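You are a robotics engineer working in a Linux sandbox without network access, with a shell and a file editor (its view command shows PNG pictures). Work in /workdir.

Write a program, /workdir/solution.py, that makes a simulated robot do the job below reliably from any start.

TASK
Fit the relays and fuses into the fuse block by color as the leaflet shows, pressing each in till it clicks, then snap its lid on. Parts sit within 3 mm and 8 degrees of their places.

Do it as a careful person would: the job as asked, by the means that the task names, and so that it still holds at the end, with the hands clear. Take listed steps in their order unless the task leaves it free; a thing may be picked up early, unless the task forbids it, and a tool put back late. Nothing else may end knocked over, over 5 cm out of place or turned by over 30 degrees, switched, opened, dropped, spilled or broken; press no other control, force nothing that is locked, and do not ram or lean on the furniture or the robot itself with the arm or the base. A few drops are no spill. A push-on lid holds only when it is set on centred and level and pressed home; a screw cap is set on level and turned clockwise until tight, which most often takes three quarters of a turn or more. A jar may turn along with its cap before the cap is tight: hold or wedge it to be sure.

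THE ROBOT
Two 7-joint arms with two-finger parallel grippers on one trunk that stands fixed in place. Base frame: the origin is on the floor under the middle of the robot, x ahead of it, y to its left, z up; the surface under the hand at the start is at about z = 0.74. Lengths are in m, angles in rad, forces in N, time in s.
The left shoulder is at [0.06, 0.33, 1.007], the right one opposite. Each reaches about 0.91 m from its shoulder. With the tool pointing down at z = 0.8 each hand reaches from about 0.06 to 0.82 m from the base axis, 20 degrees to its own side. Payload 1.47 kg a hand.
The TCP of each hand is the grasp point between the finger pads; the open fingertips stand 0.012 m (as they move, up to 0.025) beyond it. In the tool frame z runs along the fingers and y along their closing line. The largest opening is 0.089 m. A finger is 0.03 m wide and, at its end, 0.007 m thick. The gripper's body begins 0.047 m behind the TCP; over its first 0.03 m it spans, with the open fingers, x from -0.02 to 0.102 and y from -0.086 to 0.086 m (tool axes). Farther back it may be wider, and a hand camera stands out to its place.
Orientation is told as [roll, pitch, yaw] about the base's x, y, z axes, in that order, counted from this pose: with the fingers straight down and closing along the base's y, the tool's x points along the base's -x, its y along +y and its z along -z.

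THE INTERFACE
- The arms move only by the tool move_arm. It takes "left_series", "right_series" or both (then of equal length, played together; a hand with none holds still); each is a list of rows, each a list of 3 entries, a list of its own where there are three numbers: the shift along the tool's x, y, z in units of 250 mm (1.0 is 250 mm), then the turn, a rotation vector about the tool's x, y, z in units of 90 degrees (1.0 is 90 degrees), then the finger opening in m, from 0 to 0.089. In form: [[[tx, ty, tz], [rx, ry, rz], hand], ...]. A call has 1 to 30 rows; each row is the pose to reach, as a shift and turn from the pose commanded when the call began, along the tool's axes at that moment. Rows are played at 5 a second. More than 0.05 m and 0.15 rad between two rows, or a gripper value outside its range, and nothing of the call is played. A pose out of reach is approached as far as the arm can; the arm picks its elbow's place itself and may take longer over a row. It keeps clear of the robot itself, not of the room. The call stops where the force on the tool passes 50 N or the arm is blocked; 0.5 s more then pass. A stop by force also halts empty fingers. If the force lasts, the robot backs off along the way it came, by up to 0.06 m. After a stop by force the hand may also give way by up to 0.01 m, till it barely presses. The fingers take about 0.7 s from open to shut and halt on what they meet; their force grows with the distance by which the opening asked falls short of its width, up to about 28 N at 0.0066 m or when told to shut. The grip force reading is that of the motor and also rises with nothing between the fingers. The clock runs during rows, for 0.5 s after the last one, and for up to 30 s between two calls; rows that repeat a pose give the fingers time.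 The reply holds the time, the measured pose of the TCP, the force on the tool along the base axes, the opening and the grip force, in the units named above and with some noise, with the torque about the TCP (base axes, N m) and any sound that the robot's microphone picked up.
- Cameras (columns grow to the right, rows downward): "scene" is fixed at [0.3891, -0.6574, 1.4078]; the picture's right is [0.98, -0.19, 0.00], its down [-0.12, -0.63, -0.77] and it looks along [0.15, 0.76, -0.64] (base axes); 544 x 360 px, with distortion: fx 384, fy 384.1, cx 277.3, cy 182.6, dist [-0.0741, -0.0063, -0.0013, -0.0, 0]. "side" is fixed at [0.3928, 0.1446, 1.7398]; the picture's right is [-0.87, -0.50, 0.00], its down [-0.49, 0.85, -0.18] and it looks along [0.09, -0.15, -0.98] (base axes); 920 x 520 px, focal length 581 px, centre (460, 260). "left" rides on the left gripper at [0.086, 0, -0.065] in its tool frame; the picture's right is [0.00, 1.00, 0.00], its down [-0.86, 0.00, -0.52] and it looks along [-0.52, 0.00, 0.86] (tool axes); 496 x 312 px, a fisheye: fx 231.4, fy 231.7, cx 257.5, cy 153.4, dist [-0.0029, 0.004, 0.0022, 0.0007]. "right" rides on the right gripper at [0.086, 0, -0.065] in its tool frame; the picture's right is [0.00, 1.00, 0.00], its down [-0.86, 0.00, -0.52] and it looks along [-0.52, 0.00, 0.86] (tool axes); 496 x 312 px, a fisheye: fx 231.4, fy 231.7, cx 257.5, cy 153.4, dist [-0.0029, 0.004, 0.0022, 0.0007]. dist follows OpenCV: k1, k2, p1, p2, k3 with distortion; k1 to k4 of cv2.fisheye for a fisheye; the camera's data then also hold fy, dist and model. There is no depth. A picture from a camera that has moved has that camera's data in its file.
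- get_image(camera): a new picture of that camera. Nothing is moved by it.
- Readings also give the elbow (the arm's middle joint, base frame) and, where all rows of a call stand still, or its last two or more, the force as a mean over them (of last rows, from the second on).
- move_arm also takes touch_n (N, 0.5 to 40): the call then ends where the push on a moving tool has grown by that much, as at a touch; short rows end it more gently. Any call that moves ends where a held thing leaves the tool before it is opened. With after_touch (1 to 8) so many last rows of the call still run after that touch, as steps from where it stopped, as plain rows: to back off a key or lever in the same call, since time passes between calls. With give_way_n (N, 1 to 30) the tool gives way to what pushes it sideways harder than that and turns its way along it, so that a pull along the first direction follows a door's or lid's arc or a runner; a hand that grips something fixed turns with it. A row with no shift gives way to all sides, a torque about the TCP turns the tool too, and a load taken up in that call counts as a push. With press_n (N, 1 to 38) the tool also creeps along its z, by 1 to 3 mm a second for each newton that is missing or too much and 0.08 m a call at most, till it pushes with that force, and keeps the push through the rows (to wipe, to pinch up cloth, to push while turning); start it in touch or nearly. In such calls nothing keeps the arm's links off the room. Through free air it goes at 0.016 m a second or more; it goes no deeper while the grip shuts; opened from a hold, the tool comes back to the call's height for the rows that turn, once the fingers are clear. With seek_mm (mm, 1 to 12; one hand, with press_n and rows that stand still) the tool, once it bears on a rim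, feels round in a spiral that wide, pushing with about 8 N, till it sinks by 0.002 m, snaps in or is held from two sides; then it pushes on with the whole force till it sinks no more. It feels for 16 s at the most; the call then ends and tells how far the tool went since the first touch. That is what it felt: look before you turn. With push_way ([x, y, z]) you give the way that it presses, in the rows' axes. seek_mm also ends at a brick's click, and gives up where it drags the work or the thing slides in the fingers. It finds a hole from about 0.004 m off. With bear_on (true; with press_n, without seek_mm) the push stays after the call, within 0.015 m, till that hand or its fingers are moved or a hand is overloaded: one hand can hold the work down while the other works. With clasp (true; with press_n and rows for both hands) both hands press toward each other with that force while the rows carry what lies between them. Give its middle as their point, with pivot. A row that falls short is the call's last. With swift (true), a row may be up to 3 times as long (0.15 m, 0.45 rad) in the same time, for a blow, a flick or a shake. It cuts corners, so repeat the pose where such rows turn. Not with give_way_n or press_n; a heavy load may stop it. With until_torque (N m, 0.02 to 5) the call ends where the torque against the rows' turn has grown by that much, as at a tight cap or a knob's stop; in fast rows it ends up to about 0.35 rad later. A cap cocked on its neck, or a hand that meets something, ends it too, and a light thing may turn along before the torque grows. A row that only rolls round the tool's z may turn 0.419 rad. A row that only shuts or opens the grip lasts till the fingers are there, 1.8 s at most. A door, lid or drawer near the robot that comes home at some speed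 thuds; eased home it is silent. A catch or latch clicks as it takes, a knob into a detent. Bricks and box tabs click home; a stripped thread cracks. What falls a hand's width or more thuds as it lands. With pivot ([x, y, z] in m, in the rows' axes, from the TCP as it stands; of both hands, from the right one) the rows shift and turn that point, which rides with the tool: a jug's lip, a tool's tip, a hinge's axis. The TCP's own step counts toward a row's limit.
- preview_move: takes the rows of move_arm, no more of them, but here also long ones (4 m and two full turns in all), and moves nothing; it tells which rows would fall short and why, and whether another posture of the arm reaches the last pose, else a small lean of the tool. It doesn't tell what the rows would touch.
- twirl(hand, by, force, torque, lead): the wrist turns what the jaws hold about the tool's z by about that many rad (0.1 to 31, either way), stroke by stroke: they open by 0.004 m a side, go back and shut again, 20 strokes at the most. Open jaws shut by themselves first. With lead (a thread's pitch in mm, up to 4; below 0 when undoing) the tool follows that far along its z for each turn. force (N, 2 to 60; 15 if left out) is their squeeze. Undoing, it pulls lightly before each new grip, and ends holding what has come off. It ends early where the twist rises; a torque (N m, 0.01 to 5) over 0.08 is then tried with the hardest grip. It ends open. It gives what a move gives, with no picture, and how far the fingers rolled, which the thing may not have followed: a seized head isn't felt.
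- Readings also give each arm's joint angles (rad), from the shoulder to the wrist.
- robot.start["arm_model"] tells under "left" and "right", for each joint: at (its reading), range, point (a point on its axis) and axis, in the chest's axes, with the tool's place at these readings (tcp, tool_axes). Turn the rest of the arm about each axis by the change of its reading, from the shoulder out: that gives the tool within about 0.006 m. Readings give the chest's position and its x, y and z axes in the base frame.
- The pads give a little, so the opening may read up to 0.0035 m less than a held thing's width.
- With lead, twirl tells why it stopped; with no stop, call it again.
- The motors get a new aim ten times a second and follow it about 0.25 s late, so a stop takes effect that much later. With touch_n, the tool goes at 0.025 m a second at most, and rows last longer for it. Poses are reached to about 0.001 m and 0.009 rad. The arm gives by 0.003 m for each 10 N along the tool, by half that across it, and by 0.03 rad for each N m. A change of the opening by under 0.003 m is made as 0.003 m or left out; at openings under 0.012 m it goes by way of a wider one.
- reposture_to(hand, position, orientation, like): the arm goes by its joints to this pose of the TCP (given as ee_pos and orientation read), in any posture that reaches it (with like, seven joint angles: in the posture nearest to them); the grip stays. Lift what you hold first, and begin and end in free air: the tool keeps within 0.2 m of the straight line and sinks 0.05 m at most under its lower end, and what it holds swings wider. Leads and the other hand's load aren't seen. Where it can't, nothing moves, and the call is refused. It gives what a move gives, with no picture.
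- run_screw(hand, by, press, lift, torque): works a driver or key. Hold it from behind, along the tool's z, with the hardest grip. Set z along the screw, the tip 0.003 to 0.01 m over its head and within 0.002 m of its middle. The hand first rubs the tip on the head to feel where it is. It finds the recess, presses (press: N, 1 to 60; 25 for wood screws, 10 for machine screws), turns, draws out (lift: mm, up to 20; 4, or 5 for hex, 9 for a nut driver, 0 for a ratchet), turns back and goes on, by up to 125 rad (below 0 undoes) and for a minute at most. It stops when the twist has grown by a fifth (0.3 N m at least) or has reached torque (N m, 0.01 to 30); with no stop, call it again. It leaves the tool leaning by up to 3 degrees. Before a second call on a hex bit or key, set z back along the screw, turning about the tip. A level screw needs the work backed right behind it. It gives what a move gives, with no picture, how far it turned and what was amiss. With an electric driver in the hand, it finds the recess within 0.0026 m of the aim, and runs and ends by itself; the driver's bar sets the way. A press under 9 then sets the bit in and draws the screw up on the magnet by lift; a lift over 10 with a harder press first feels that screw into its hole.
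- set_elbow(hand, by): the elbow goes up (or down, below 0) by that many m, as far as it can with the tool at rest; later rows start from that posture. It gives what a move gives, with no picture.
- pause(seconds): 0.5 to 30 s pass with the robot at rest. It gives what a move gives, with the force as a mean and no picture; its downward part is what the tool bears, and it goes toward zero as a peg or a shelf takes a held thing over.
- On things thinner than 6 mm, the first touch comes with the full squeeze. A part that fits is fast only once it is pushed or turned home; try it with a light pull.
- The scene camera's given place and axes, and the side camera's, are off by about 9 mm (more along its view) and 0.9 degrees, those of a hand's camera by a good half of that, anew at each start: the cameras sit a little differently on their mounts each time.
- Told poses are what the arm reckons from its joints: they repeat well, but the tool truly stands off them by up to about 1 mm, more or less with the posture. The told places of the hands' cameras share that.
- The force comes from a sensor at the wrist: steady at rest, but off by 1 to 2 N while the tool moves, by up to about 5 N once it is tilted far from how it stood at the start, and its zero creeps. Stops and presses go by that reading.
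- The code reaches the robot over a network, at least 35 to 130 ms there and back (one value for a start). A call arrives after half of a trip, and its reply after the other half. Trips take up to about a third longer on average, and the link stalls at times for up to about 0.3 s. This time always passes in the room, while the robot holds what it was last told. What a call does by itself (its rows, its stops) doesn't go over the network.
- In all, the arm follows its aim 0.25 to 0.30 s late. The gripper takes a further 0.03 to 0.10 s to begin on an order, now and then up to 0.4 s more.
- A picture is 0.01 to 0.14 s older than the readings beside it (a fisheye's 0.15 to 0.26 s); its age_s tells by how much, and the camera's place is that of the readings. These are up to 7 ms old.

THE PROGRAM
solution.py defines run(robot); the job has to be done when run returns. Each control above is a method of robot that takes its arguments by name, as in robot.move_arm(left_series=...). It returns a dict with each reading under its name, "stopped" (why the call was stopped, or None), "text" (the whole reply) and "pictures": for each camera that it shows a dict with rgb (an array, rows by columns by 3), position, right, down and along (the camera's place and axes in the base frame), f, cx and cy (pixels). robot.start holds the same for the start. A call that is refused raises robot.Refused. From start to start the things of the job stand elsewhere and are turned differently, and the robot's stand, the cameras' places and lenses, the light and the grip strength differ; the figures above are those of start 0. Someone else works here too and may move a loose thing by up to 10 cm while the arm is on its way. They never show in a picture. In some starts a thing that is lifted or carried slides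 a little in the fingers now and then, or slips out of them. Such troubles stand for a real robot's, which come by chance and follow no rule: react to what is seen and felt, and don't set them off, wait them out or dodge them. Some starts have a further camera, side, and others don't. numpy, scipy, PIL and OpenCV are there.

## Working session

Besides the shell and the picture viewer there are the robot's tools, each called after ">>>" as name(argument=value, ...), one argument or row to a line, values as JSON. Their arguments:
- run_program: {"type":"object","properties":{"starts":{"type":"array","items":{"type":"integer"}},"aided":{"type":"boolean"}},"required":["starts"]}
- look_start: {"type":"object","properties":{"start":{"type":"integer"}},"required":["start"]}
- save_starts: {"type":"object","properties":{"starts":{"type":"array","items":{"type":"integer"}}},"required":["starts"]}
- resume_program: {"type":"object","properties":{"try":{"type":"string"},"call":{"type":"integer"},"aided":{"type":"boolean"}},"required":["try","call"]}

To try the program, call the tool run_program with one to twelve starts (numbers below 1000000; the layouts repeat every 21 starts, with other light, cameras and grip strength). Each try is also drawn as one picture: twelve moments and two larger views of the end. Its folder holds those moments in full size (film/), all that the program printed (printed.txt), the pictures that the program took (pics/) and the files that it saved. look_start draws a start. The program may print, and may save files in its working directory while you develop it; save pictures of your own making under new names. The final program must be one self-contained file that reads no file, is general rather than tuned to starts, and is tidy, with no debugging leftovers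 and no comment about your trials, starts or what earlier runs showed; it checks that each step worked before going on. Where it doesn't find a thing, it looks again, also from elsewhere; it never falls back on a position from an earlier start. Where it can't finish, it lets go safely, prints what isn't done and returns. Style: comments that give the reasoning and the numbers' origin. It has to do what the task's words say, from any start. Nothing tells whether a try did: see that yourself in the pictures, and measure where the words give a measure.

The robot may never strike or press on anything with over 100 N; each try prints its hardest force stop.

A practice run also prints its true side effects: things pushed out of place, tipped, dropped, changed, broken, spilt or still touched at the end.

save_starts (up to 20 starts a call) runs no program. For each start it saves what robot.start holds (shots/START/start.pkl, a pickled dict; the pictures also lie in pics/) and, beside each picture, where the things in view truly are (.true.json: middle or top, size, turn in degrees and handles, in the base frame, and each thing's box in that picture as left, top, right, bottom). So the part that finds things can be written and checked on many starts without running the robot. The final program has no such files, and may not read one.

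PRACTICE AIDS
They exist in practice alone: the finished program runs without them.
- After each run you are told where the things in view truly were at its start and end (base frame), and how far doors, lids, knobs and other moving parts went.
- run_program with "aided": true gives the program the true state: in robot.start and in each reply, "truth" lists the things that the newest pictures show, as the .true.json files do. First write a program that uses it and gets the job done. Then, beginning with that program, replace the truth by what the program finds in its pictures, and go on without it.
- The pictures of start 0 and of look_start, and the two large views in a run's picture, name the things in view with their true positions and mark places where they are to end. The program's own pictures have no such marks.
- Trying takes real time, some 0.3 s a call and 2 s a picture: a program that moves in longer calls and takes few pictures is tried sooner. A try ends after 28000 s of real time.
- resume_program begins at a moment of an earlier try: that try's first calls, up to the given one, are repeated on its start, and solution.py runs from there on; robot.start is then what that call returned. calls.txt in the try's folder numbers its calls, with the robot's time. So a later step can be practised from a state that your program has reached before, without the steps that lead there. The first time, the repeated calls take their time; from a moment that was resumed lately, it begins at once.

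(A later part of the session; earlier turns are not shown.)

```bash
cd /workdir && cat src/e_block.py src/f_fitting.py
```

```text
# ---------------------------------------------------------------- finding the block
# The block's top is compared with a drawing of it. Its sockets also serve to calibrate the cameras.

FACES = ((0, 1, 3, 2), (4, 5, 7, 6), (0, 1, 5, 4), (2, 3, 7, 6), (0, 2, 6, 4), (1, 3, 7, 5))
NORMALS = np.array([-EX, EX, -EY, EY, -EZ, EZ])


def seat(socket):
    """A seated part's pose in the block's frame."""
    return pose([socket[1] * MM, socket[2] * MM, 0])


def draw_block(eye, xs, ys):
    """The block as it appears on the plane of its top from the point eye (block frame)."""
    fine = 3
    canvas = np.full((len(xs) * fine, len(ys) * fine, 3), (190, 160, 120), np.uint8)
    flat = [(box((-59, 59), (-119, 119), (-9, -6)), (45, 45, 47)), (BLOCK_BODY, (50, 50, 52)),
            (box((-53.5, 53.5), (-113.5, 113.5), (0, 0)), (80, 80, 84))]
    raised = []
    for socket in SOCKETS:
        shape, colour = KINDS[socket[0]]
        S, (a, b, _) = seat(socket), shape.size / MM / 2 + COLLAR_PLAY
        label = {FUSE: ((-25, -18), (-8.2, 8.2)), BIG_RELAY: ((-27, -21), (-10.7, 10.7)),
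                 SMALL_RELAY: ((-27, -21), (-7.8, 7.8))}[shape]
        flat.append((placed(S, [box(*label, (0, 0))])[0], colour))
        flat += [((S @ pose(B[:3, 3] * (1, 1, 0)), (half + 0.4 * MM) * (1, 1, 0)), (28, 28, 28))
                 for B, half in shape.blades]
        A, B, height = a + COLLAR_WALL, b + COLLAR_WALL, (0, COLLAR_HEIGHT)
        for s in (-1, 1):
            raised += [(wall, (58, 58, 60)) for wall in placed(S, [
                box((s * a, s * A), (-B, B), height), box((-a, a), (s * b, s * B), height)])]
    raised.sort(key=lambda item: -np.linalg.norm(item[0][0][:3, 3] - eye))
    for b, colour in flat + raised:
        points = corners(b)
        on_plane = (eye + (points - eye) * eye[2] / (eye[2] - points[:, 2:]))[:, :2]
        pixels = ((on_plane - (xs[0], ys[0])) / (xs[1] - xs[0]) + 0.5) * fine - 0.5
        for face, normal in zip(FACES, NORMALS):
            if normal @ (eye - points[face[0]]) > 0 and (normal[2] or b[1][2]):
                shade = 1.0 if normal[2] else 0.45      # the light comes from above
                cv2.fillConvexPoly(canvas, np.round(pixels[list(face), ::-1] * 16).astype(np.int32),
                                   [c * shade for c in colour], shift=4)
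    return cv2.resize(canvas, (len(ys), len(xs)), interpolation=cv2.INTER_AREA).astype(np.float32)


def pattern(rgb, fine, coarse):
    """Local contrast in brightness and two colour differences, whatever the light."""
    r, g, b = np.moveaxis(np.log(blurred(rgb, fine) + 8), -1, 0)
    channels = np.dstack([(r + g + b) / 3, r - g, b - (r + g) / 2])
    return np.tanh((channels - blurred(channels, coarse)) / 0.4)


def search_block(view, height):
    """Tries every place and turn of the block in one view. Returns (likeness, pose)."""
    step = 2 * MM
    xs, ys = np.arange(-27, 28) * step, np.arange(-56, 57) * step
    template = pattern(draw_block(10 * EZ, xs, ys), 0.8, 3)
    T = view.pose
    centre = T[:3, 3] + T[:3, 2] * (height - T[2, 3]) / min(T[2, 2], -0.5)
    centre[2] = height
    wide = np.arange(-200, 201) * step
    seen = pattern(view.rectified(view.rgb, pose(centre), wide, wide), 0.5, 3)
    seen *= (view.rectified(view.free(), pose(centre), wide, wide) > 0.5)[..., None]
    seen += np.random.default_rng(0).normal(0, 0.02, seen.shape).astype(np.float32)
    best = (-1.0, None)
    for angle in np.arange(0, 360, 3):
        turned = cv2.warpAffine(seen, cv2.getRotationMatrix2D((200, 200), -float(angle), 1), (401, 401),
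                                borderMode=cv2.BORDER_REFLECT)
        _, likeness, _, (j, i) = cv2.minMaxLoc(cv2.matchTemplate(turned, template, cv2.TM_CCOEFF_NORMED))
        if likeness > best[0]:
            best = (likeness, pose(centre, yawed(np.radians(angle))) @ pose([wide[i + 27], wide[j + 56], 0]))
    return best


def peak(scores):
    """The highest score and its offset from the middle, refined by parabolas; None at the rim."""
    i, j = np.unravel_index(scores.argmax(), scores.shape)
    if min(i, j) == 0 or i == scores.shape[0] - 1 or j == scores.shape[1] - 1:
        return None
    fine = [(a - c) / (2 * (a - 2 * b + c) - 1e-9) for a, b, c in (scores[i - 1:i + 2, j], scores[i, j - 1:j + 2])]
    return scores[i, j], np.array([i, j]) + fine - (np.array(scores.shape) - 1) / 2


def socket_marks(view, block, reach):
    """Where the sockets show in a view: their points in the block's frame, and pixels."""
    step = 0.5 * MM
    xs, ys = np.arange(-150, 151) * step, np.arange(-260, 261) * step
    eye = apply(inv(block), view.pose[None, :3, 3])[0]
    blur = np.linalg.norm(eye) / view.eye.focal[0] / step       # a pixel's size on the block
    seen = pattern(view.rectified(view.rgb, block, xs, ys), 0.7, 8)
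    drawn = pattern(draw_block(eye, xs, ys), blur, 8)
    free = view.rectified(view.free(), block, xs, ys) > 0.5
    points, found, m = [], [], int(reach / step)
    for socket in SOCKETS:
        point, half = seat(socket)[:3, 3], KINDS[socket[0]][0].size / 2
        i0, i1 = np.searchsorted(xs, (point[0] - 25 * MM, point[0] + half[0] + 5 * MM))
        j0, j1 = np.searchsorted(ys, (point[1] - half[1] - 7 * MM, point[1] + half[1] + 7 * MM))
        steep = unit(eye - point)[2] > 0.6
        if steep and free[i0:i1, j0:j1].all():
            match = peak(cv2.matchTemplate(seen[i0 - m:i1 + m, j0 - m:j1 + m], drawn[i0:i1, j0:j1],
                                           cv2.TM_CCOEFF_NORMED))
            if match and match[0] > 0.4:
                points.append(point)
                found.append(point + np.r_[match[1] * step, 0])
    return np.reshape(points, (-1, 3)), view.project(apply(block, np.reshape(found, (-1, 3))))


def fit_block(views, block, reaches, calibrate=False):
    """Refines the block's place, and with calibrate also the camera's mount, from its sockets.

    Each round looks for them within the next of the reaches, in mm.
    Returns the pose, the number of sockets seen and their median misfit in pixels.
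    """
    eye = views[0].eye
    # Spreads to expect: a loose tie for the block, the task's figures for the mount.
    spread = np.r_[0.02, 0.02, 0.01 if calibrate else 0.001, 0.1, [0.006] * 3, [0.01] * 3][:10 if calibrate else 4]
    for reach in reaches:
        marks = [socket_marks(view, block, reach * MM) for view in views]
        count = sum(len(points) for points, _ in marks)
        if count < 3:
            return block, count, np.inf

        def misfit(x):
            if calibrate:
                eye.error = x[4:].copy()
            T = stepped(block, [*x[:3], 0, 0, x[3]])
            return np.concatenate([(view.project(apply(T, points)) - pixels).ravel()
                                   for view, (points, pixels) in zip(views, marks)] + [0.3 * x / spread])

        start = np.r_[0, 0, 0, 0, eye.error][:len(spread)]
        x = least_squares(misfit, start, x_scale=spread, loss="soft_l1", f_scale=0.5).x
        residual = misfit(x)[:2 * count].reshape(-1, 2)
        block = stepped(block, [*x[:3], 0, 0, x[3]])
    return block, count, np.median(np.linalg.norm(residual, axis=1))


# ---------------------------------------------------------------- telling things by colour and outline

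STUFFS = {"wood": WOOD, "paper": (186, 186, 185), "dark": (40, 40, 43), "metal": (150, 150, 147),
          **{kind: colour for kind, (_, colour) in KINDS.items()}}
# Colour space: log brightness, red against green and yellow against blue, all relative to the wood.
CELL_LOW, CELL_SIZE, CELLS = np.array([-2.2, -1.3, -1.4]), np.array([0.08, 0.03, 0.04]), (39, 87, 63)


def colour_cell(rgb, wood):
    r, g, b = np.moveaxis(np.log((rgb + 8) / (wood + 8)), -1, 0)
    index = (np.stack([(r + g + b) / 3, r - g, (r + g) / 2 - b], -1) - CELL_LOW) / CELL_SIZE
    return np.ravel_multi_index(tuple(np.moveaxis(index.astype(int), -1, 0)), CELLS, mode="clip")


@functools.lru_cache(None)
def colour_density(stuff, shade=0.3):
    """How often a stuff shows each colour, from a simple model of the light.

    A face is either lit from above, with some glare off the lamps, or shaded and tinted by the wood.
    """
    if stuff == "room":     # beyond the table any dull colour may show
        return sum(colour_density(name) for name in ("wood", "paper", "dark", "metal", "brown", "white"))
    if stuff == "print":
        return sum(colour_density(name) for name in STUFFS)
    rng, n = np.random.default_rng(0), 60000

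    def scatter(median, spread):
        return median * np.exp(rng.normal(0, spread, (n, 1)))

    shaded = rng.random((n, 1)) < (0.12 if stuff == "wood" else shade)
    tint = (WOOD / WOOD.mean()) ** (2.2 * rng.random((n, 1)) * (0.3 if stuff == "wood" else 1))
    light = np.where(shaded, scatter(0.35, 0.7) * tint, scatter(0.95, 0.8 if stuff == "metal" else 0.3))
    glare = np.where(shaded, scatter(0.002, 1.0), scatter(0.012, 1.0 if stuff == "wood" else 1.7))
    rgb = 255 * np.minimum((np.array(STUFFS[stuff]) / 255) ** 2.2 * light + glare, 1.3) ** (1 / 2.2)
    if stuff != "wood":     # cameras differ in saturation, which also shifts the wood that all is measured by
        grey = rgb.mean(1, keepdims=True)
        rgb = grey * (rgb / grey) ** scatter(1, 0.12) * (WOOD / WOOD.mean()) ** rng.normal(0, 0.15, (n, 1))
    counts = np.bincount(colour_cell(rgb, WOOD), minlength=np.prod(CELLS)).reshape(CELLS) / n
    return (0.95 * gaussian_filter(counts, 0.7) + 0.05 * gaussian_filter(counts, 2.5)).ravel().astype(np.float32)


class Sight:
    """A view read against the things known to stand in it: pairs of box and stuff."""

    def __init__(self, view, known):
        self.view, self.known, self.pose, self.maps = view, known, view.pose, {}
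        known = known + [(b, "dark") for b in placed(view.tool, hand_boxes(view.gap)[:7])]
        depth, which = first_hit(self.pose[:3, 3], view.eye.rays[::2, ::2] @ self.pose[:3, :3].T,
                                 [b for b, _ in known])
        stuff = np.array([name for _, name in known] + ["room"])[which]
        self.depth = (view.full_size(np.minimum(depth, 9)) * view.eye.lit).astype(np.float32)
        smooth = blurred(view.rgb, 0.7)
        # The wood's colour, warm but not strongly so, is the measure of this picture's light.
        table = smooth[::2, ::2][(stuff == "wood") & (depth < 0.6)]
        warmth = np.log((table[:, 0] + 1) / (table[:, 2] + 1))
        table = table[(warmth > 0.13) & (warmth < 0.55) & (table[:, 1] > 70)]
        if len(table) > 1000:
            view.eye.wood = np.median(table, 0)
        self.wood = view.eye.wood
        self.cell = colour_cell(smooth, self.wood)
        self.any = self.density("print")
        self.expected = sum(view.full_size(blurred((stuff == name).astype(np.float32), 1.0)) * self.density(name)
                            for name in set(stuff.ravel()))

    def locate(self, points):
        """The pixels of points, and what the view of each is worth: most if near and steep, 0 if hidden."""
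        at, rays = self.view.project(points), self.pose[:3, 3] - points
        distance = np.linalg.norm(rays, axis=-1)
        clear = lookup(self.depth, at) > distance - 4 * MM
        return at, clear * np.maximum(rays[..., 2], 0) / distance * (0.25 / np.maximum(distance, 0.1)) ** 2

    def density(self, stuff):
        return colour_density(stuff)[self.cell] + 2e-7

    def likeness(self, stuff):
        """From 1 where a pixel can only be this stuff to -1 where it can't be; 0 if it may be either."""
        own = self.density(stuff)
        ratio = own / (self.expected + 0.02 * np.maximum(self.any - own, 0) + 2e-6)
        return np.tanh(np.log(ratio) / 2.5).astype(np.float32)

    def map(self, stuff, blur):
        if (stuff, blur) not in self.maps:
            self.maps[stuff, blur] = self.edges(blur) if stuff == "edges" else blurred(self.likeness(stuff), blur)
        return self.maps[stuff, blur]

    def forget(self, stuff):
        self.maps = {key: value for key, value in self.maps.items() if key[0] != stuff}

    def edges(self, blur):
        """The gradient's strength and way (as a doubled angle), over brightness and colour."""
        r, g, b = np.moveaxis(blurred(self.view.rgb, blur) * (WOOD / self.wood).astype(np.float32), -1, 0)
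        down, across = np.gradient(np.dstack([(r + g + b) / 3, 1.2 * (r - g), 1.2 * ((r + g) / 2 - b)]), axis=(0, 1))
        field = np.dstack([(across ** 2 - down ** 2).sum(-1), (2 * across * down).sum(-1)])
        return (field * blur / np.sqrt(np.linalg.norm(field, axis=-1, keepdims=True) * blur + 1e-6)).astype(np.float32)


class Outline:
    """Sample points on the faces and edges of a box, and of further boxes or thin plates on it."""

    def __init__(self, body, extras=(), extra_stuff=None, samples=4):
        self.body, self.extra_stuff = body, extra_stuff
        faces, edges = [], []
        for extra, (B, half) in [(False, body)] + [(True, b) for b in extras]:
            centre, n = B[:3, 3], 2 if extra else samples
            spots, axes = (2 * np.arange(n) + 1) / n - 1, np.diag(half)
            for k, (i, j) in enumerate(((1, 2), (0, 2), (0, 1))):
                if min(half[i], half[j]) > MM:
                    faces += [(centre + s * axes[k] + u * axes[i] + v * axes[j],
                               s * np.eye(3)[k] * 4 * half[i] * half[j] / n ** 2, extra)
                              for s in (-1, 1) for u in spots for v in spots]
                if half[k] > MM:
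                    edges += [(centre + u * axes[k] + s * axes[i] + t * axes[j], np.eye(3)[k] * 2 * half[k] / n,
                               s * np.eye(3)[i], t * np.eye(3)[j], extra)
                              for s in (-1, 1) for t in (-1, 1) for u in spots]
        self.points, self.areas, self.extra = [np.array(c, np.float32) for c in zip(*faces)]
        self.rims, self.lengths, self.side_a, self.side_b, self.extra_rim = [
            np.array(c, np.float32) for c in zip(*edges)]
        self.area = np.linalg.norm(self.areas[self.extra == 0], axis=1).sum() / 4    # mean silhouette
        self.length = 4 * np.sqrt(self.area)

    def evidence(self, sight, stuff, poses, blur):
        """For each pose: how well a thing of this stuff there explains the picture (about 1 if it is there).

        Faces count by their colour, edges by the gradient across them, and the silhouette also by
        the step in colour from inside to outside. What is hidden counts for nothing.
        """
        in_camera = (inv(sight.pose) @ poses).astype(np.float32)
        eye = inv(in_camera)[:, None, :3, 3]
        centre, half = self.body[0][:3, 3].astype(np.float32), self.body[1].astype(np.float32)

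        def pixels(points):
            return sight.view.eye.project(apply(in_camera, points)).astype(np.float32)

        def visible(points, at, extra):
            rays = eye - points
            clear = lookup(sight.depth, at) > np.linalg.norm(rays, axis=-1) - 2 * MM
            d = rays[:, extra > 0] + 1e-9
            mid, span = (centre - points[extra > 0]) / d, (half - 0.1 * MM) / np.abs(d)
            near, far = (mid - span).max(-1), (mid + span).min(-1)
            clear[:, extra > 0] &= (near > far) | (far < 0)
            return clear, unit(rays)

        def likeness(at, extra):
            value = lookup(sight.map(stuff, blur), at)
            value[:, extra > 0] = lookup(sight.map(self.extra_stuff or stuff, blur), at[:, extra > 0])
            return value

        at = pixels(self.points)
        clear, rays = visible(self.points, at, self.extra)
        region = (clear * np.maximum((rays * self.areas).sum(-1), 0) * likeness(at, self.extra)).sum(1)

        rays = unit(eye - self.rims)
        across = np.cross(self.lengths, rays)
        length = np.linalg.norm(across, axis=-1)
        step = 1.5 * blur * np.linalg.norm(eye, axis=-1) / sight.view.eye.focal[0]
        out = unit(across) * (np.sign((across * (self.side_a + self.side_b)).sum(-1)) * step)[..., None]
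        inner, outer = pixels(self.rims - out), pixels(self.rims + out)
        at, (u, v) = (inner + outer) / 2, np.moveaxis(unit(outer - inner), -1, 0)
        field = lookup(sight.map("edges", blur), at)
        sharp = np.log1p(np.maximum(field[..., 0] * (u * u - v * v) + field[..., 1] * 2 * u * v, 0) / 3) - 0.5
        a, b = (rays * self.side_a).sum(-1), (rays * self.side_b).sum(-1)
        silhouette, crease = a * b < 0, np.clip(np.minimum(a, b) / 0.25, 0, 1) * (self.extra_rim == 0)
        contrast = (likeness(inner, self.extra_rim) - likeness(outer, self.extra_rim)) / 2
        rim = (visible(self.rims, at, self.extra_rim)[0] * length
               * (silhouette * (0.7 * sharp + contrast) + 0.5 * crease * sharp)).sum(1)
        return 0.4 * region / self.area + 0.3 * rim / self.length

    def score(self, sights, stuff, poses, blur):
        return np.mean([self.evidence(sight, stuff, poses, blur) for sight in sights], 0)

    def refine(self, sights, stuff, T, axes, spread, blur, penalty=None, rounds=8):
        """Climbs to the best pose near T by ever smaller random steps. Returns (score, pose).

        spread gives the size of the first steps along and about the given axes; 0 holds one fixed.
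        """
        rng = np.random.default_rng(0)
        frame = pose(apply(T, self.body[0][None, :3, 3])[0], axes)
        mean, size = np.zeros(6), np.array(spread, float)

        def rate(steps):
            poses = stepped(frame, steps) @ inv(frame) @ T
            return self.score(sights, stuff, poses, blur) - (penalty(steps) if penalty else 0), poses

        for _ in range(rounds):
            steps = mean + size * np.vstack([np.zeros(6), rng.normal(size=(16 * np.count_nonzero(spread), 6))])
            best = steps[np.argsort(-rate(steps)[0])[:len(steps) // 7]]
            mean, size = best.mean(0), 0.35 * size + 0.6 * best.std(0) + 0.3 * np.abs(best.mean(0) - mean)
        score, poses = rate(mean[None])
        return score[0], poses[0]


OUTLINES = {shape: Outline(shape.body, shape.blades, "metal") for shape in (FUSE, BIG_RELAY, SMALL_RELAY)}
LID_OUTLINE = Outline(LID_BODY, [LID_HANDLE], samples=10)
STRIP_OUTLINE, LEAFLET_OUTLINE = Outline(STRIP_BOX, samples=10), Outline(LEAFLET_FACE, samples=16)
```

```bash
cd /workdir && cat src/g_search.py
```

```text
# ---------------------------------------------------------------- searching the table

CELL = 4 * MM
# A part's axes when it lies flat, lies on its narrow side, stands on its blades or on its head.
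FLAT, ON_EDGE, UPRIGHT, HEAD_DOWN = turn(np.pi / 2 * np.array([EX, EY, 0 * EX, 2 * EX]))


class Part:
    def __init__(self, kind, T, score=1.0, slotted=False):
        self.kind, self.pose, self.score, self.slotted = kind, T, score, slotted
        self.shape, self.studied = LID if kind == "lid" else KINDS[kind][0], False

    def at(self, T):
        return Part(self.kind, T)

    @property
    def centre(self):
        return (self.pose @ self.shape.body[0])[:3, 3]

    @property
    def boxes(self):
        return placed(self.pose, self.shape.boxes)

    @property
    def bottom(self):
        return min(corners(b)[:, 2].min() for b in self.boxes)


def clearest(sights, point, count):
    worth = np.array([sight.locate(point[None])[1][0] for sight in sights])
    return [sights[k] for k in np.argsort(-worth)[:count] if worth[k] > 0]


def plan(sights, stuffs, points):
    """For each stuff, its mean likeness at the points over all sights that show them."""
    total, weight = 0, 0.05
    for sight in sights:
        at, worth = sight.locate(points)
        total = total + worth * np.array([lookup(sight.likeness(stuff), at) for stuff in stuffs])
        weight = weight + worth
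    return total / weight


def search_box(sights, stuff, outline, grid):
    """The best place and turn for a large box on the table. Returns (score, pose)."""
    half = outline.body[1]
    seen = plan(sights, [stuff], grid + 2 * half[2] * EZ)[0].astype(np.float32)
    n = int(np.hypot(*half[:2]) / CELL) + 6
    offsets = np.stack(np.meshgrid(*[np.arange(-n, n + 1) * CELL] * 2, indexing="ij"), -1)
    best = (-np.inf, None)
    for angle in np.radians(np.arange(0, 180, 3)):
        outside = (np.abs(offsets @ yawed(angle)[:2, :2]) - half[:2]).max(-1)
        top, around = outside < 0, (outside > 0) & (outside < 4 * CELL)
        match = cv2.filter2D(seen, -1, top / top.sum() - around / around.sum(), borderType=cv2.BORDER_REPLICATE)
        if match.max() > best[0]:
            best = (match.max(), pose(grid[np.unravel_index(match.argmax(), match.shape)], yawed(angle)))
    return refine_box(clearest(sights, best[1][:3, 3] + 2 * half[2] * EZ, 8), stuff, outline, best[1])


def refine_box(sights, stuff, outline, T):
    if not sights:
        return 0.0, T
    for blur, spread in ((2.5, 4 * MM), (1.0, 1 * MM)):
        score, T = outline.refine(sights, stuff, T, np.eye(3), [spread, spread, 0, 0, 0, 8 * spread], blur)
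    return score, T


def search_leaflet(sights, grid):
    """It stands somewhere behind the block and faces the robot. Returns (score, pose)."""
    feet = grid[len(grid) // 2::5, ::5].reshape(-1, 3)
    sights = sorted(sights, key=lambda sight: -sight.pose[0, 2] - sight.pose[0, 3])[:8]
    poses = pose(feet, LEAFLET_LEAN)
    scores = np.concatenate([LEAFLET_OUTLINE.score(sights, "paper", some, 5.0) for some in np.array_split(poses, 8)])
    T = poses[scores.argmax()]
    for blur, spread in ((5.0, 10 * MM), (2.5, 3 * MM)):
        score, T = LEAFLET_OUTLINE.refine(sights, "paper", T, np.eye(3), [spread, spread, 0, 0, 0, 3 * spread], blur)
    return score, T


def resting(shape, point, supports):
    """The poses in which a part may rest about a point, and how unusual each is."""
    stances = [(FLAT, shape.size[1] / 2, 0), (ON_EDGE, shape.size[0] / 2, 0.05),
               (UPRIGHT, shape.size[2] / 2 + BLADE, 0.08), (HEAD_DOWN, shape.size[2] / 2, 0.08)]
    spots = np.array([(x, y, 0) for x in (-6, -2, 2, 6) for y in (-6, -2, 2, 6)]) * MM
    poses, odd = [], []
    for k, b in enumerate(grown([b for b, _ in supports], np.array([6, 6, 0]) * MM)):
        drop = first_hit(point + EZ, -EZ[None], [b])[0][0]
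        for R, rise, rare in stances if np.isfinite(drop) else ():
            for angle in np.radians(np.arange(0, 180 if R[2, 2] ** 2 > 0.5 else 360, 15)):
                poses.append(pose(point + spots + (1 - drop + rise) * EZ, yawed(angle) @ R) @ inv(shape.body[0]))
                odd += [rare + (0.05 if k else 0)] * len(spots)
    return np.reshape(poses, (-1, 4, 4)), np.array(odd)


def in_slot(sights, kind, strip, near=None):
    """The best fit for a part that stands across a strip with its blades in a slot.

    This is a narrow guess, and a pale part earns little by its colour on the white strip:
    its score is raised by 0.35, which puts an empty strip at about 0.2.
    """
    (B, half), outline = strip, OUTLINES[KINDS[kind][0]]
    poses = B @ pose(np.arange(-0.125, 0.126, 0.002)[:, None] * EX + half[2] * EZ, yawed(np.pi / 2))
    if near is not None:
        poses = poses[np.linalg.norm(poses[:, :2, 3] - near[:2], axis=1) < 0.02]
    if not len(poses):
        return Part(kind, B, -1.0)
    worth = np.array([sight.locate(poses[:, :3, 3] + 0.03 * EZ)[1] for sight in sights])
    worth *= worth > 0.2
    scores = sum(w * outline.evidence(sight, kind, poses, 1.0) for sight, w in zip(sights, worth) if w.any())
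    scores = (scores - 0.1) / (worth.sum(0) + 0.1)
    T = poses[scores.argmax()]
    T = outline.refine(clearest(sights, T[:3, 3] + 0.03 * EZ, 6) or sights, kind, T, np.eye(3),
                       [0.5 * MM, 0.5 * MM, 0, 0, 0, 0.02], 1.0, rounds=4)[1]
    return Part(kind, T, scores.max() + 0.35, slotted=True)


def fit_part(sights, kind, point, supports):
    """The part of this kind that best explains the sights near the point."""
    shape = KINDS[kind][0]
    outline, best = OUTLINES[shape], Part(kind, pose(point), -1.0)
    poses, odd = resting(shape, point, supports)
    if not len(poses):
        return best
    scores = outline.score(sights[:4], kind, poses, 2.5) - odd
    for _ in range(4):
        k = scores.argmax()
        score, T = outline.refine(sights, kind, poses[k], np.eye(3), [2 * MM, 2 * MM, 0, 0, 0, 0.1], 1.0, rounds=5)
        if score - odd[k] > best.score:
            best = Part(kind, T, score - odd[k])
        alike = np.linalg.norm(poses[:, :3, :3] - poses[k, :3, :3], axis=1).max(1) < 0.6
        scores[alike & (np.abs(poses[:, 2, 3] - poses[k, 2, 3]) < 1 * MM)] = -np.inf
    slots = [in_slot(sights, kind, b, point) for b, stuff in supports if stuff == "paper"]
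    return max([leaning(sights, best, [b for b, _ in sights[0].known[1:]])] + slots, key=lambda part: part.score)


def leaning(sights, part, props):
    """A part may lean on one of the props: all six freedoms, if that is clearly better."""
    outline, middle, axes = OUTLINES[part.shape], part.shape.body[0], np.eye(3)
    level, T = outline.refine(sights, part.kind, part.pose, axes, [0.5 * MM, 0.5 * MM, 0, 0, 0, 0.03], 1.0)
    flat, tries = Part(part.kind, T, min(level, part.score + 0.02)), []
    if part.score < 0.25 or gaps(part.boxes, props).min() > 4 * MM:
        return flat
    for lean in (0 * EX, 0.35 * EZ, -0.35 * EZ, 0.25 * EX, -0.25 * EX):
        start = Part(part.kind, T @ middle @ pose(R=turn(lean)) @ inv(middle), 0)
        tries.append(outline.refine(sights, part.kind, moved(start.pose, (part.bottom - start.bottom) * EZ),
                                    axes, np.repeat([2 * MM, 0.1], 3), 1.5, rounds=5))
    score, free = outline.refine(sights, part.kind, max(tries, key=lambda t: t[0])[1], axes,
                                 np.repeat([0.8 * MM, 0.05], 3), 1.0)
    free = Part(part.kind, free, score - 0.03)
    propped = abs(free.pose[2, :3]).max() < np.cos(0.15) and gaps(free.boxes, props).min() < 2 * MM
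    return free if propped and free.score > level and free.bottom > part.bottom - 8 * MM else flat


def true_kind(sights, part):
    """Of the kinds of this shape, the one that fits its lit upper face best. In the shade orange
    passes for brown, and grey for black."""
    kinds, outline = [kind for kind in KINDS if KINDS[kind][0] is part.shape], OUTLINES[part.shape]
    upper = (outline.extra == 0) & (unit(outline.areas) @ part.pose[2, :3] > 0.6)
    fits = np.zeros(len(kinds))
    for sight in sights:
        at, worth = sight.locate(apply(part.pose, outline.points[upper]))
        fits += [lookup(np.log(colour_density(kind, 0.02)[sight.cell] + 1e-6), at) @ (worth > 0) for kind in kinds]
    return kinds[fits.argmax()]


def search_parts(sights, kinds, grid, allowed, supports):
    """Candidates for each kind, from the strips and the peaks of its colour at five heights, best first."""
    heights, names, found = np.array([6, 15, 26, 38, 55]) * MM, sorted(set(kinds)), []
    for kind, layer in zip(names, plan(sights, names, grid + heights[:, None, None, None] * EZ)):
        found += [in_slot(sights, kind, b) for b, stuff in supports if stuff == "paper"]
        layer = gaussian_filter(layer, (0, 1.3, 1.3)) - 0.5 * np.maximum(gaussian_filter(layer, (0, 6, 6)), 0)
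        best = np.where(allowed, layer.max(0), -1)
        for _ in range(4 + 2 * kinds.count(kind)):
            i, j = np.unravel_index(best.argmax(), best.shape)
            point = grid[i, j] + heights[layer[:, i, j].argmax()] * EZ
            near = clearest(sights, point + 0.01 * EZ, 6)
            if best[i, j] < 0 or not near or (kinds.count(kind) == 1 and any(
                    part.kind == kind and part.score > 0.9 for part in found)):
                break
            part = fit_part(near, kind, point, supports)
            if true_kind(near, part) == kind:
                found.append(part)
            best[np.linalg.norm(grid - grid[i, j], axis=-1) < 0.022] = -1
        for sight in sights:
            sight.forget(kind)
    return sorted(found, key=lambda part: -part.score)


def bare_wood(sights, grid):
    """Where the table top shows: in a good share of the sights, since tall things hide it in some."""
    share, weight = 0, 0.02
    for sight in sights:
        at, worth = sight.locate(grid)
        share, weight = share + worth * (lookup(sight.map("wood", 1.0), at) > -0.35), weight + worth
        sight.forget("wood")
    return share / weight > 0.3


def footprint(boxes, grid):
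    mask = np.zeros(grid.shape[:2], np.uint8)
    axes = np.stack([grid[1, 0] - grid[0, 0], grid[0, 1] - grid[0, 0]]) / CELL ** 2
    for b in boxes:
        cells = np.round((corners(b) - grid[0, 0]) @ axes[::-1].T).astype(np.int32)
        cv2.fillConvexPoly(mask, cv2.convexHull(cells), 1)
    return mask > 0


def table_top(bare):
    """The largest stretch of wood with all that stands on it; the next table begins after a gap."""
    _, labels, stats, _ = cv2.connectedComponentsWithStats(cv2.erode(bare.astype(np.uint8), np.ones((5, 5))))
    wood = cv2.dilate((labels == 1 + stats[1:, cv2.CC_STAT_AREA].argmax()).astype(np.uint8), np.ones((5, 5)))
    return cv2.fillConvexPoly(wood, cv2.convexHull(cv2.findNonZero(wood)), 1) > 0


def upright_box(points, margin, half_height):
    (x, y), size, angle = cv2.minAreaRect(points[:, :2].astype(np.float32))
    return pose([x, y, points[0, 2]], yawed(np.radians(angle))), np.r_[np.array(size) / 2 + margin, half_height]


def blobs(mask, grid):
    """Boxes round the patches of a mask. Small things nearby are taken to be up to 45 mm tall."""
    count, labels = cv2.connectedComponents(cv2.morphologyEx(mask.astype(np.uint8), cv2.MORPH_OPEN, np.ones((2, 2))))
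    boxes = [upright_box(grid[labels == k], CELL, 0.045) for k in range(1, count) if (labels == k).sum() >= 8]
    return [b for b in boxes if b[1].max() < 0.075]


class Table:
    """Where everything stands, as last seen."""

    def __init__(self, block):
        self.block, self.lid, self.leaflet = block, None, None
        self.strips, self.parts, self.seated, self.clutter, self.hunches = [], [], [], [], []
        self.grid = apply(block, np.stack(np.meshgrid(
            np.arange(-0.38, 0.42, CELL), np.arange(-0.55, 0.55, CELL), -BLOCK_HEIGHT, indexing="ij"), -1)[:, :, 0])
        self.top = self.bare = np.ones(self.grid.shape[:2], bool)
        self.board = placed(block, [box((-900, 900), (-900, 900), (-60, -30))])[0]

    @property
    def height(self):
        return self.block[2, 3] - BLOCK_HEIGHT

    def supports(self, but=None):
        """What a part can rest on, the table first: pairs of box and stuff."""
        dark = placed(self.block, BLOCK_BOXES[:3])
        if self.lid is not None and but != "lid":
            dark += placed(self.lid, LID_BOXES)
        return ([(self.board, "wood")] + [(b, "dark") for b in dark]
                + [(placed(T, [STRIP_BOX])[0], "paper") for T in self.strips])

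    def rests(self):
        """The supports, and the collars, on which a dropped part may come to lie."""
        return self.supports() + [(b, "dark") for b in placed(self.block, BLOCK_BOXES[3:])]

    def cards(self):
        """The leaflet, and the corners to either side of it, where the next workplaces keep theirs."""
        if self.leaflet is None:
            return []
        front = (inv(self.block) @ self.leaflet)[0, 3] / MM - 15
        return placed(self.leaflet, [LEAFLET_STAND]) + placed(
            self.block, [box((front, 700), (s * 395, s * 800), (-30, 240)) for s in (-1, 1)])

    def seated_parts(self):
        return [Part(socket[0], self.block @ seat(socket)) for socket in self.seated]

    def known(self, but=None):
        return (self.supports(but) + [(b, "print") for b in self.cards()]
                + [(part.boxes[0], part.kind) for part in self.parts + self.seated_parts() if part is not but])

    def obstacles(self, but=None):
        """Everything on the table that a hand must keep off."""
        return (placed(self.block, BLOCK_BOXES[3:]) + [b for b, _ in self.supports(but)[1:]] + self.cards() + self.clutter
                + [part.boxes[0] for part in self.seated_parts()]
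                + [b for part in self.parts if part is not but for b in part.boxes])

    def sights(self, views, but=None):
        known = self.known(but)
        return [Sight(view, known) for view in views]

    def missing(self):
        """The kinds of the parts that are neither seated nor known to lie somewhere."""
        kinds = [socket[0] for socket in SOCKETS if socket not in self.seated]
        for part in self.parts:
            kinds.remove(part.kind)
        return kinds

    def complete(self):
        return self.lid is not None and not self.missing()

    def find_lid(self, views):
        self.lid = None
        score, T = search_box(self.sights(views), "dark", LID_OUTLINE, self.grid)
        self.lid = T if score > 0.3 else None
        debug("   lid %.2f" % score, T[:3, 3].round(3))

    def find_parts(self, views):
        """Where two kinds claim one spot (brown and orange, grey and white), the better fit has it."""
        if not self.missing():
            return
        allowed = self.top & ~footprint(self.cards(), self.grid)
        self.hunches = search_parts(self.sights(views), self.missing(), self.grid, allowed, self.rests())
        for part in self.hunches:
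            if part.kind in self.missing() and self.credible(part):
                self.add(part)
                debug("   found", part.kind, "%.2f" % part.score, part.centre.round(3), part.slotted, part.pose[2, :3].round(2))

    def refit(self, kind, point, views):
        """Adds a part of this kind if the views show one about the point, and returns it."""
        sights = self.sights(views)
        part = fit_part(sights, kind, point, self.rests()) if sights else None
        debug("   refit", kind, part and ("%.2f" % part.score, ((part.centre - point) * 1e3).round(1), part.pose[2, :3].round(2), true_kind(sights, part)))
        if part is None or not self.credible(part) or true_kind(sights, part) != kind:
            return None
        self.add(part)
        return part

    def credible(self, part):
        """Parts that are there score from 0.5 up; other things and shadows stay under 0.4."""
        return part.score > 0.42 and gaps(part.boxes[:1], [b for b, _ in self.known()]).min() > -4 * MM

    def add(self, part):
        self.parts.append(part)
        self.clutter = [b for b in self.clutter if np.linalg.norm(b[0][:2, 3] - part.centre[:2]) > 0.02]

    def confirm(self, part, views):
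        """Whether the part still lies where it was seen; if so its pose is brought up to date."""
        sights = clearest(self.sights(views, part), part.centre + 0.012 * EZ, 3)
        if not sights:
            return True
        spread = np.array([1.5 * MM, 1.5 * MM, 0, 0, 0, 0.05])
        score, T = OUTLINES[part.shape].refine(sights, part.kind, part.pose, np.eye(3), spread, 1.0,
                                               lambda steps: 0.01 * ((steps / (spread + 1e-9)) ** 2).sum(1))
        debug("   confirm", part.kind, "%.2f" % part.score, "%.2f" % score, np.round((T - part.pose)[:2, 3] * 1e3, 1))
        if score + 0.35 * part.slotted < 0.55 * part.score:
            return False
        part.pose = T
        return True

    def confirm_lid(self, views):
        sights = clearest(self.sights(views, "lid"), apply(self.lid, LID_HANDLE[0][None, :3, 3])[0] + 0.01 * EZ, 4)
        score, T = refine_box(sights, "dark", LID_OUTLINE, self.lid)
        debug("   confirm lid %.2f" % score, np.round((T - self.lid)[:2, 3] * 1e3, 1))
        if score < 0.25 or apart(T, self.lid)[0] > 6 * MM:
            return False
        self.lid = T
        return True

    def update(self, views):
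        """Forgets what the views show to be gone, and searches them for all that is missing."""
        if self.lid is None or (self.shown(views, self.lid[:3, 3] + 0.06 * EZ) and not self.confirm_lid(views)):
            self.find_lid(views)
        self.parts = [part for part in self.parts
                      if not self.shown(views, part.centre + 0.02 * EZ) or self.confirm(part, views)]
        self.find_parts(views)

    def shown(self, views, point):
        """Whether the point lies near, and well within, one of the views."""
        return any(np.linalg.norm(ray) < 0.3 and unit(ray)[2] > 0.85
                   for ray in (apply(inv(view.pose), point[None])[0] for view in views))

    def map(self, views):
        self.find_lid(views)
        score, T = search_leaflet(self.sights(views), self.grid)
        self.leaflet = T if score > 0.07 else None
        for _ in range(2):
            score, T = search_box(self.sights(views), "paper", STRIP_OUTLINE, self.grid)
            if score > 0.4:
                self.strips.append(T)
        self.bare = bare_wood(self.sights(views), self.grid)
        self.top = table_top(self.bare)
        self.board = upright_box(self.grid[self.top] - 0.02 * EZ, 0, 0.02)
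        self.find_parts(views)
        explained = placed(self.block, BLOCK_BOXES) + [b for b, _ in self.known()[1:]] + [
            placed(part.pose, [part.shape.hull])[0] for part in self.parts]
        inland = cv2.erode(self.top.astype(np.uint8), np.ones((7, 7))) > 0
        self.clutter = blobs(inland & ~self.bare & ~footprint(grown(explained, 0.02), self.grid), self.grid)
```

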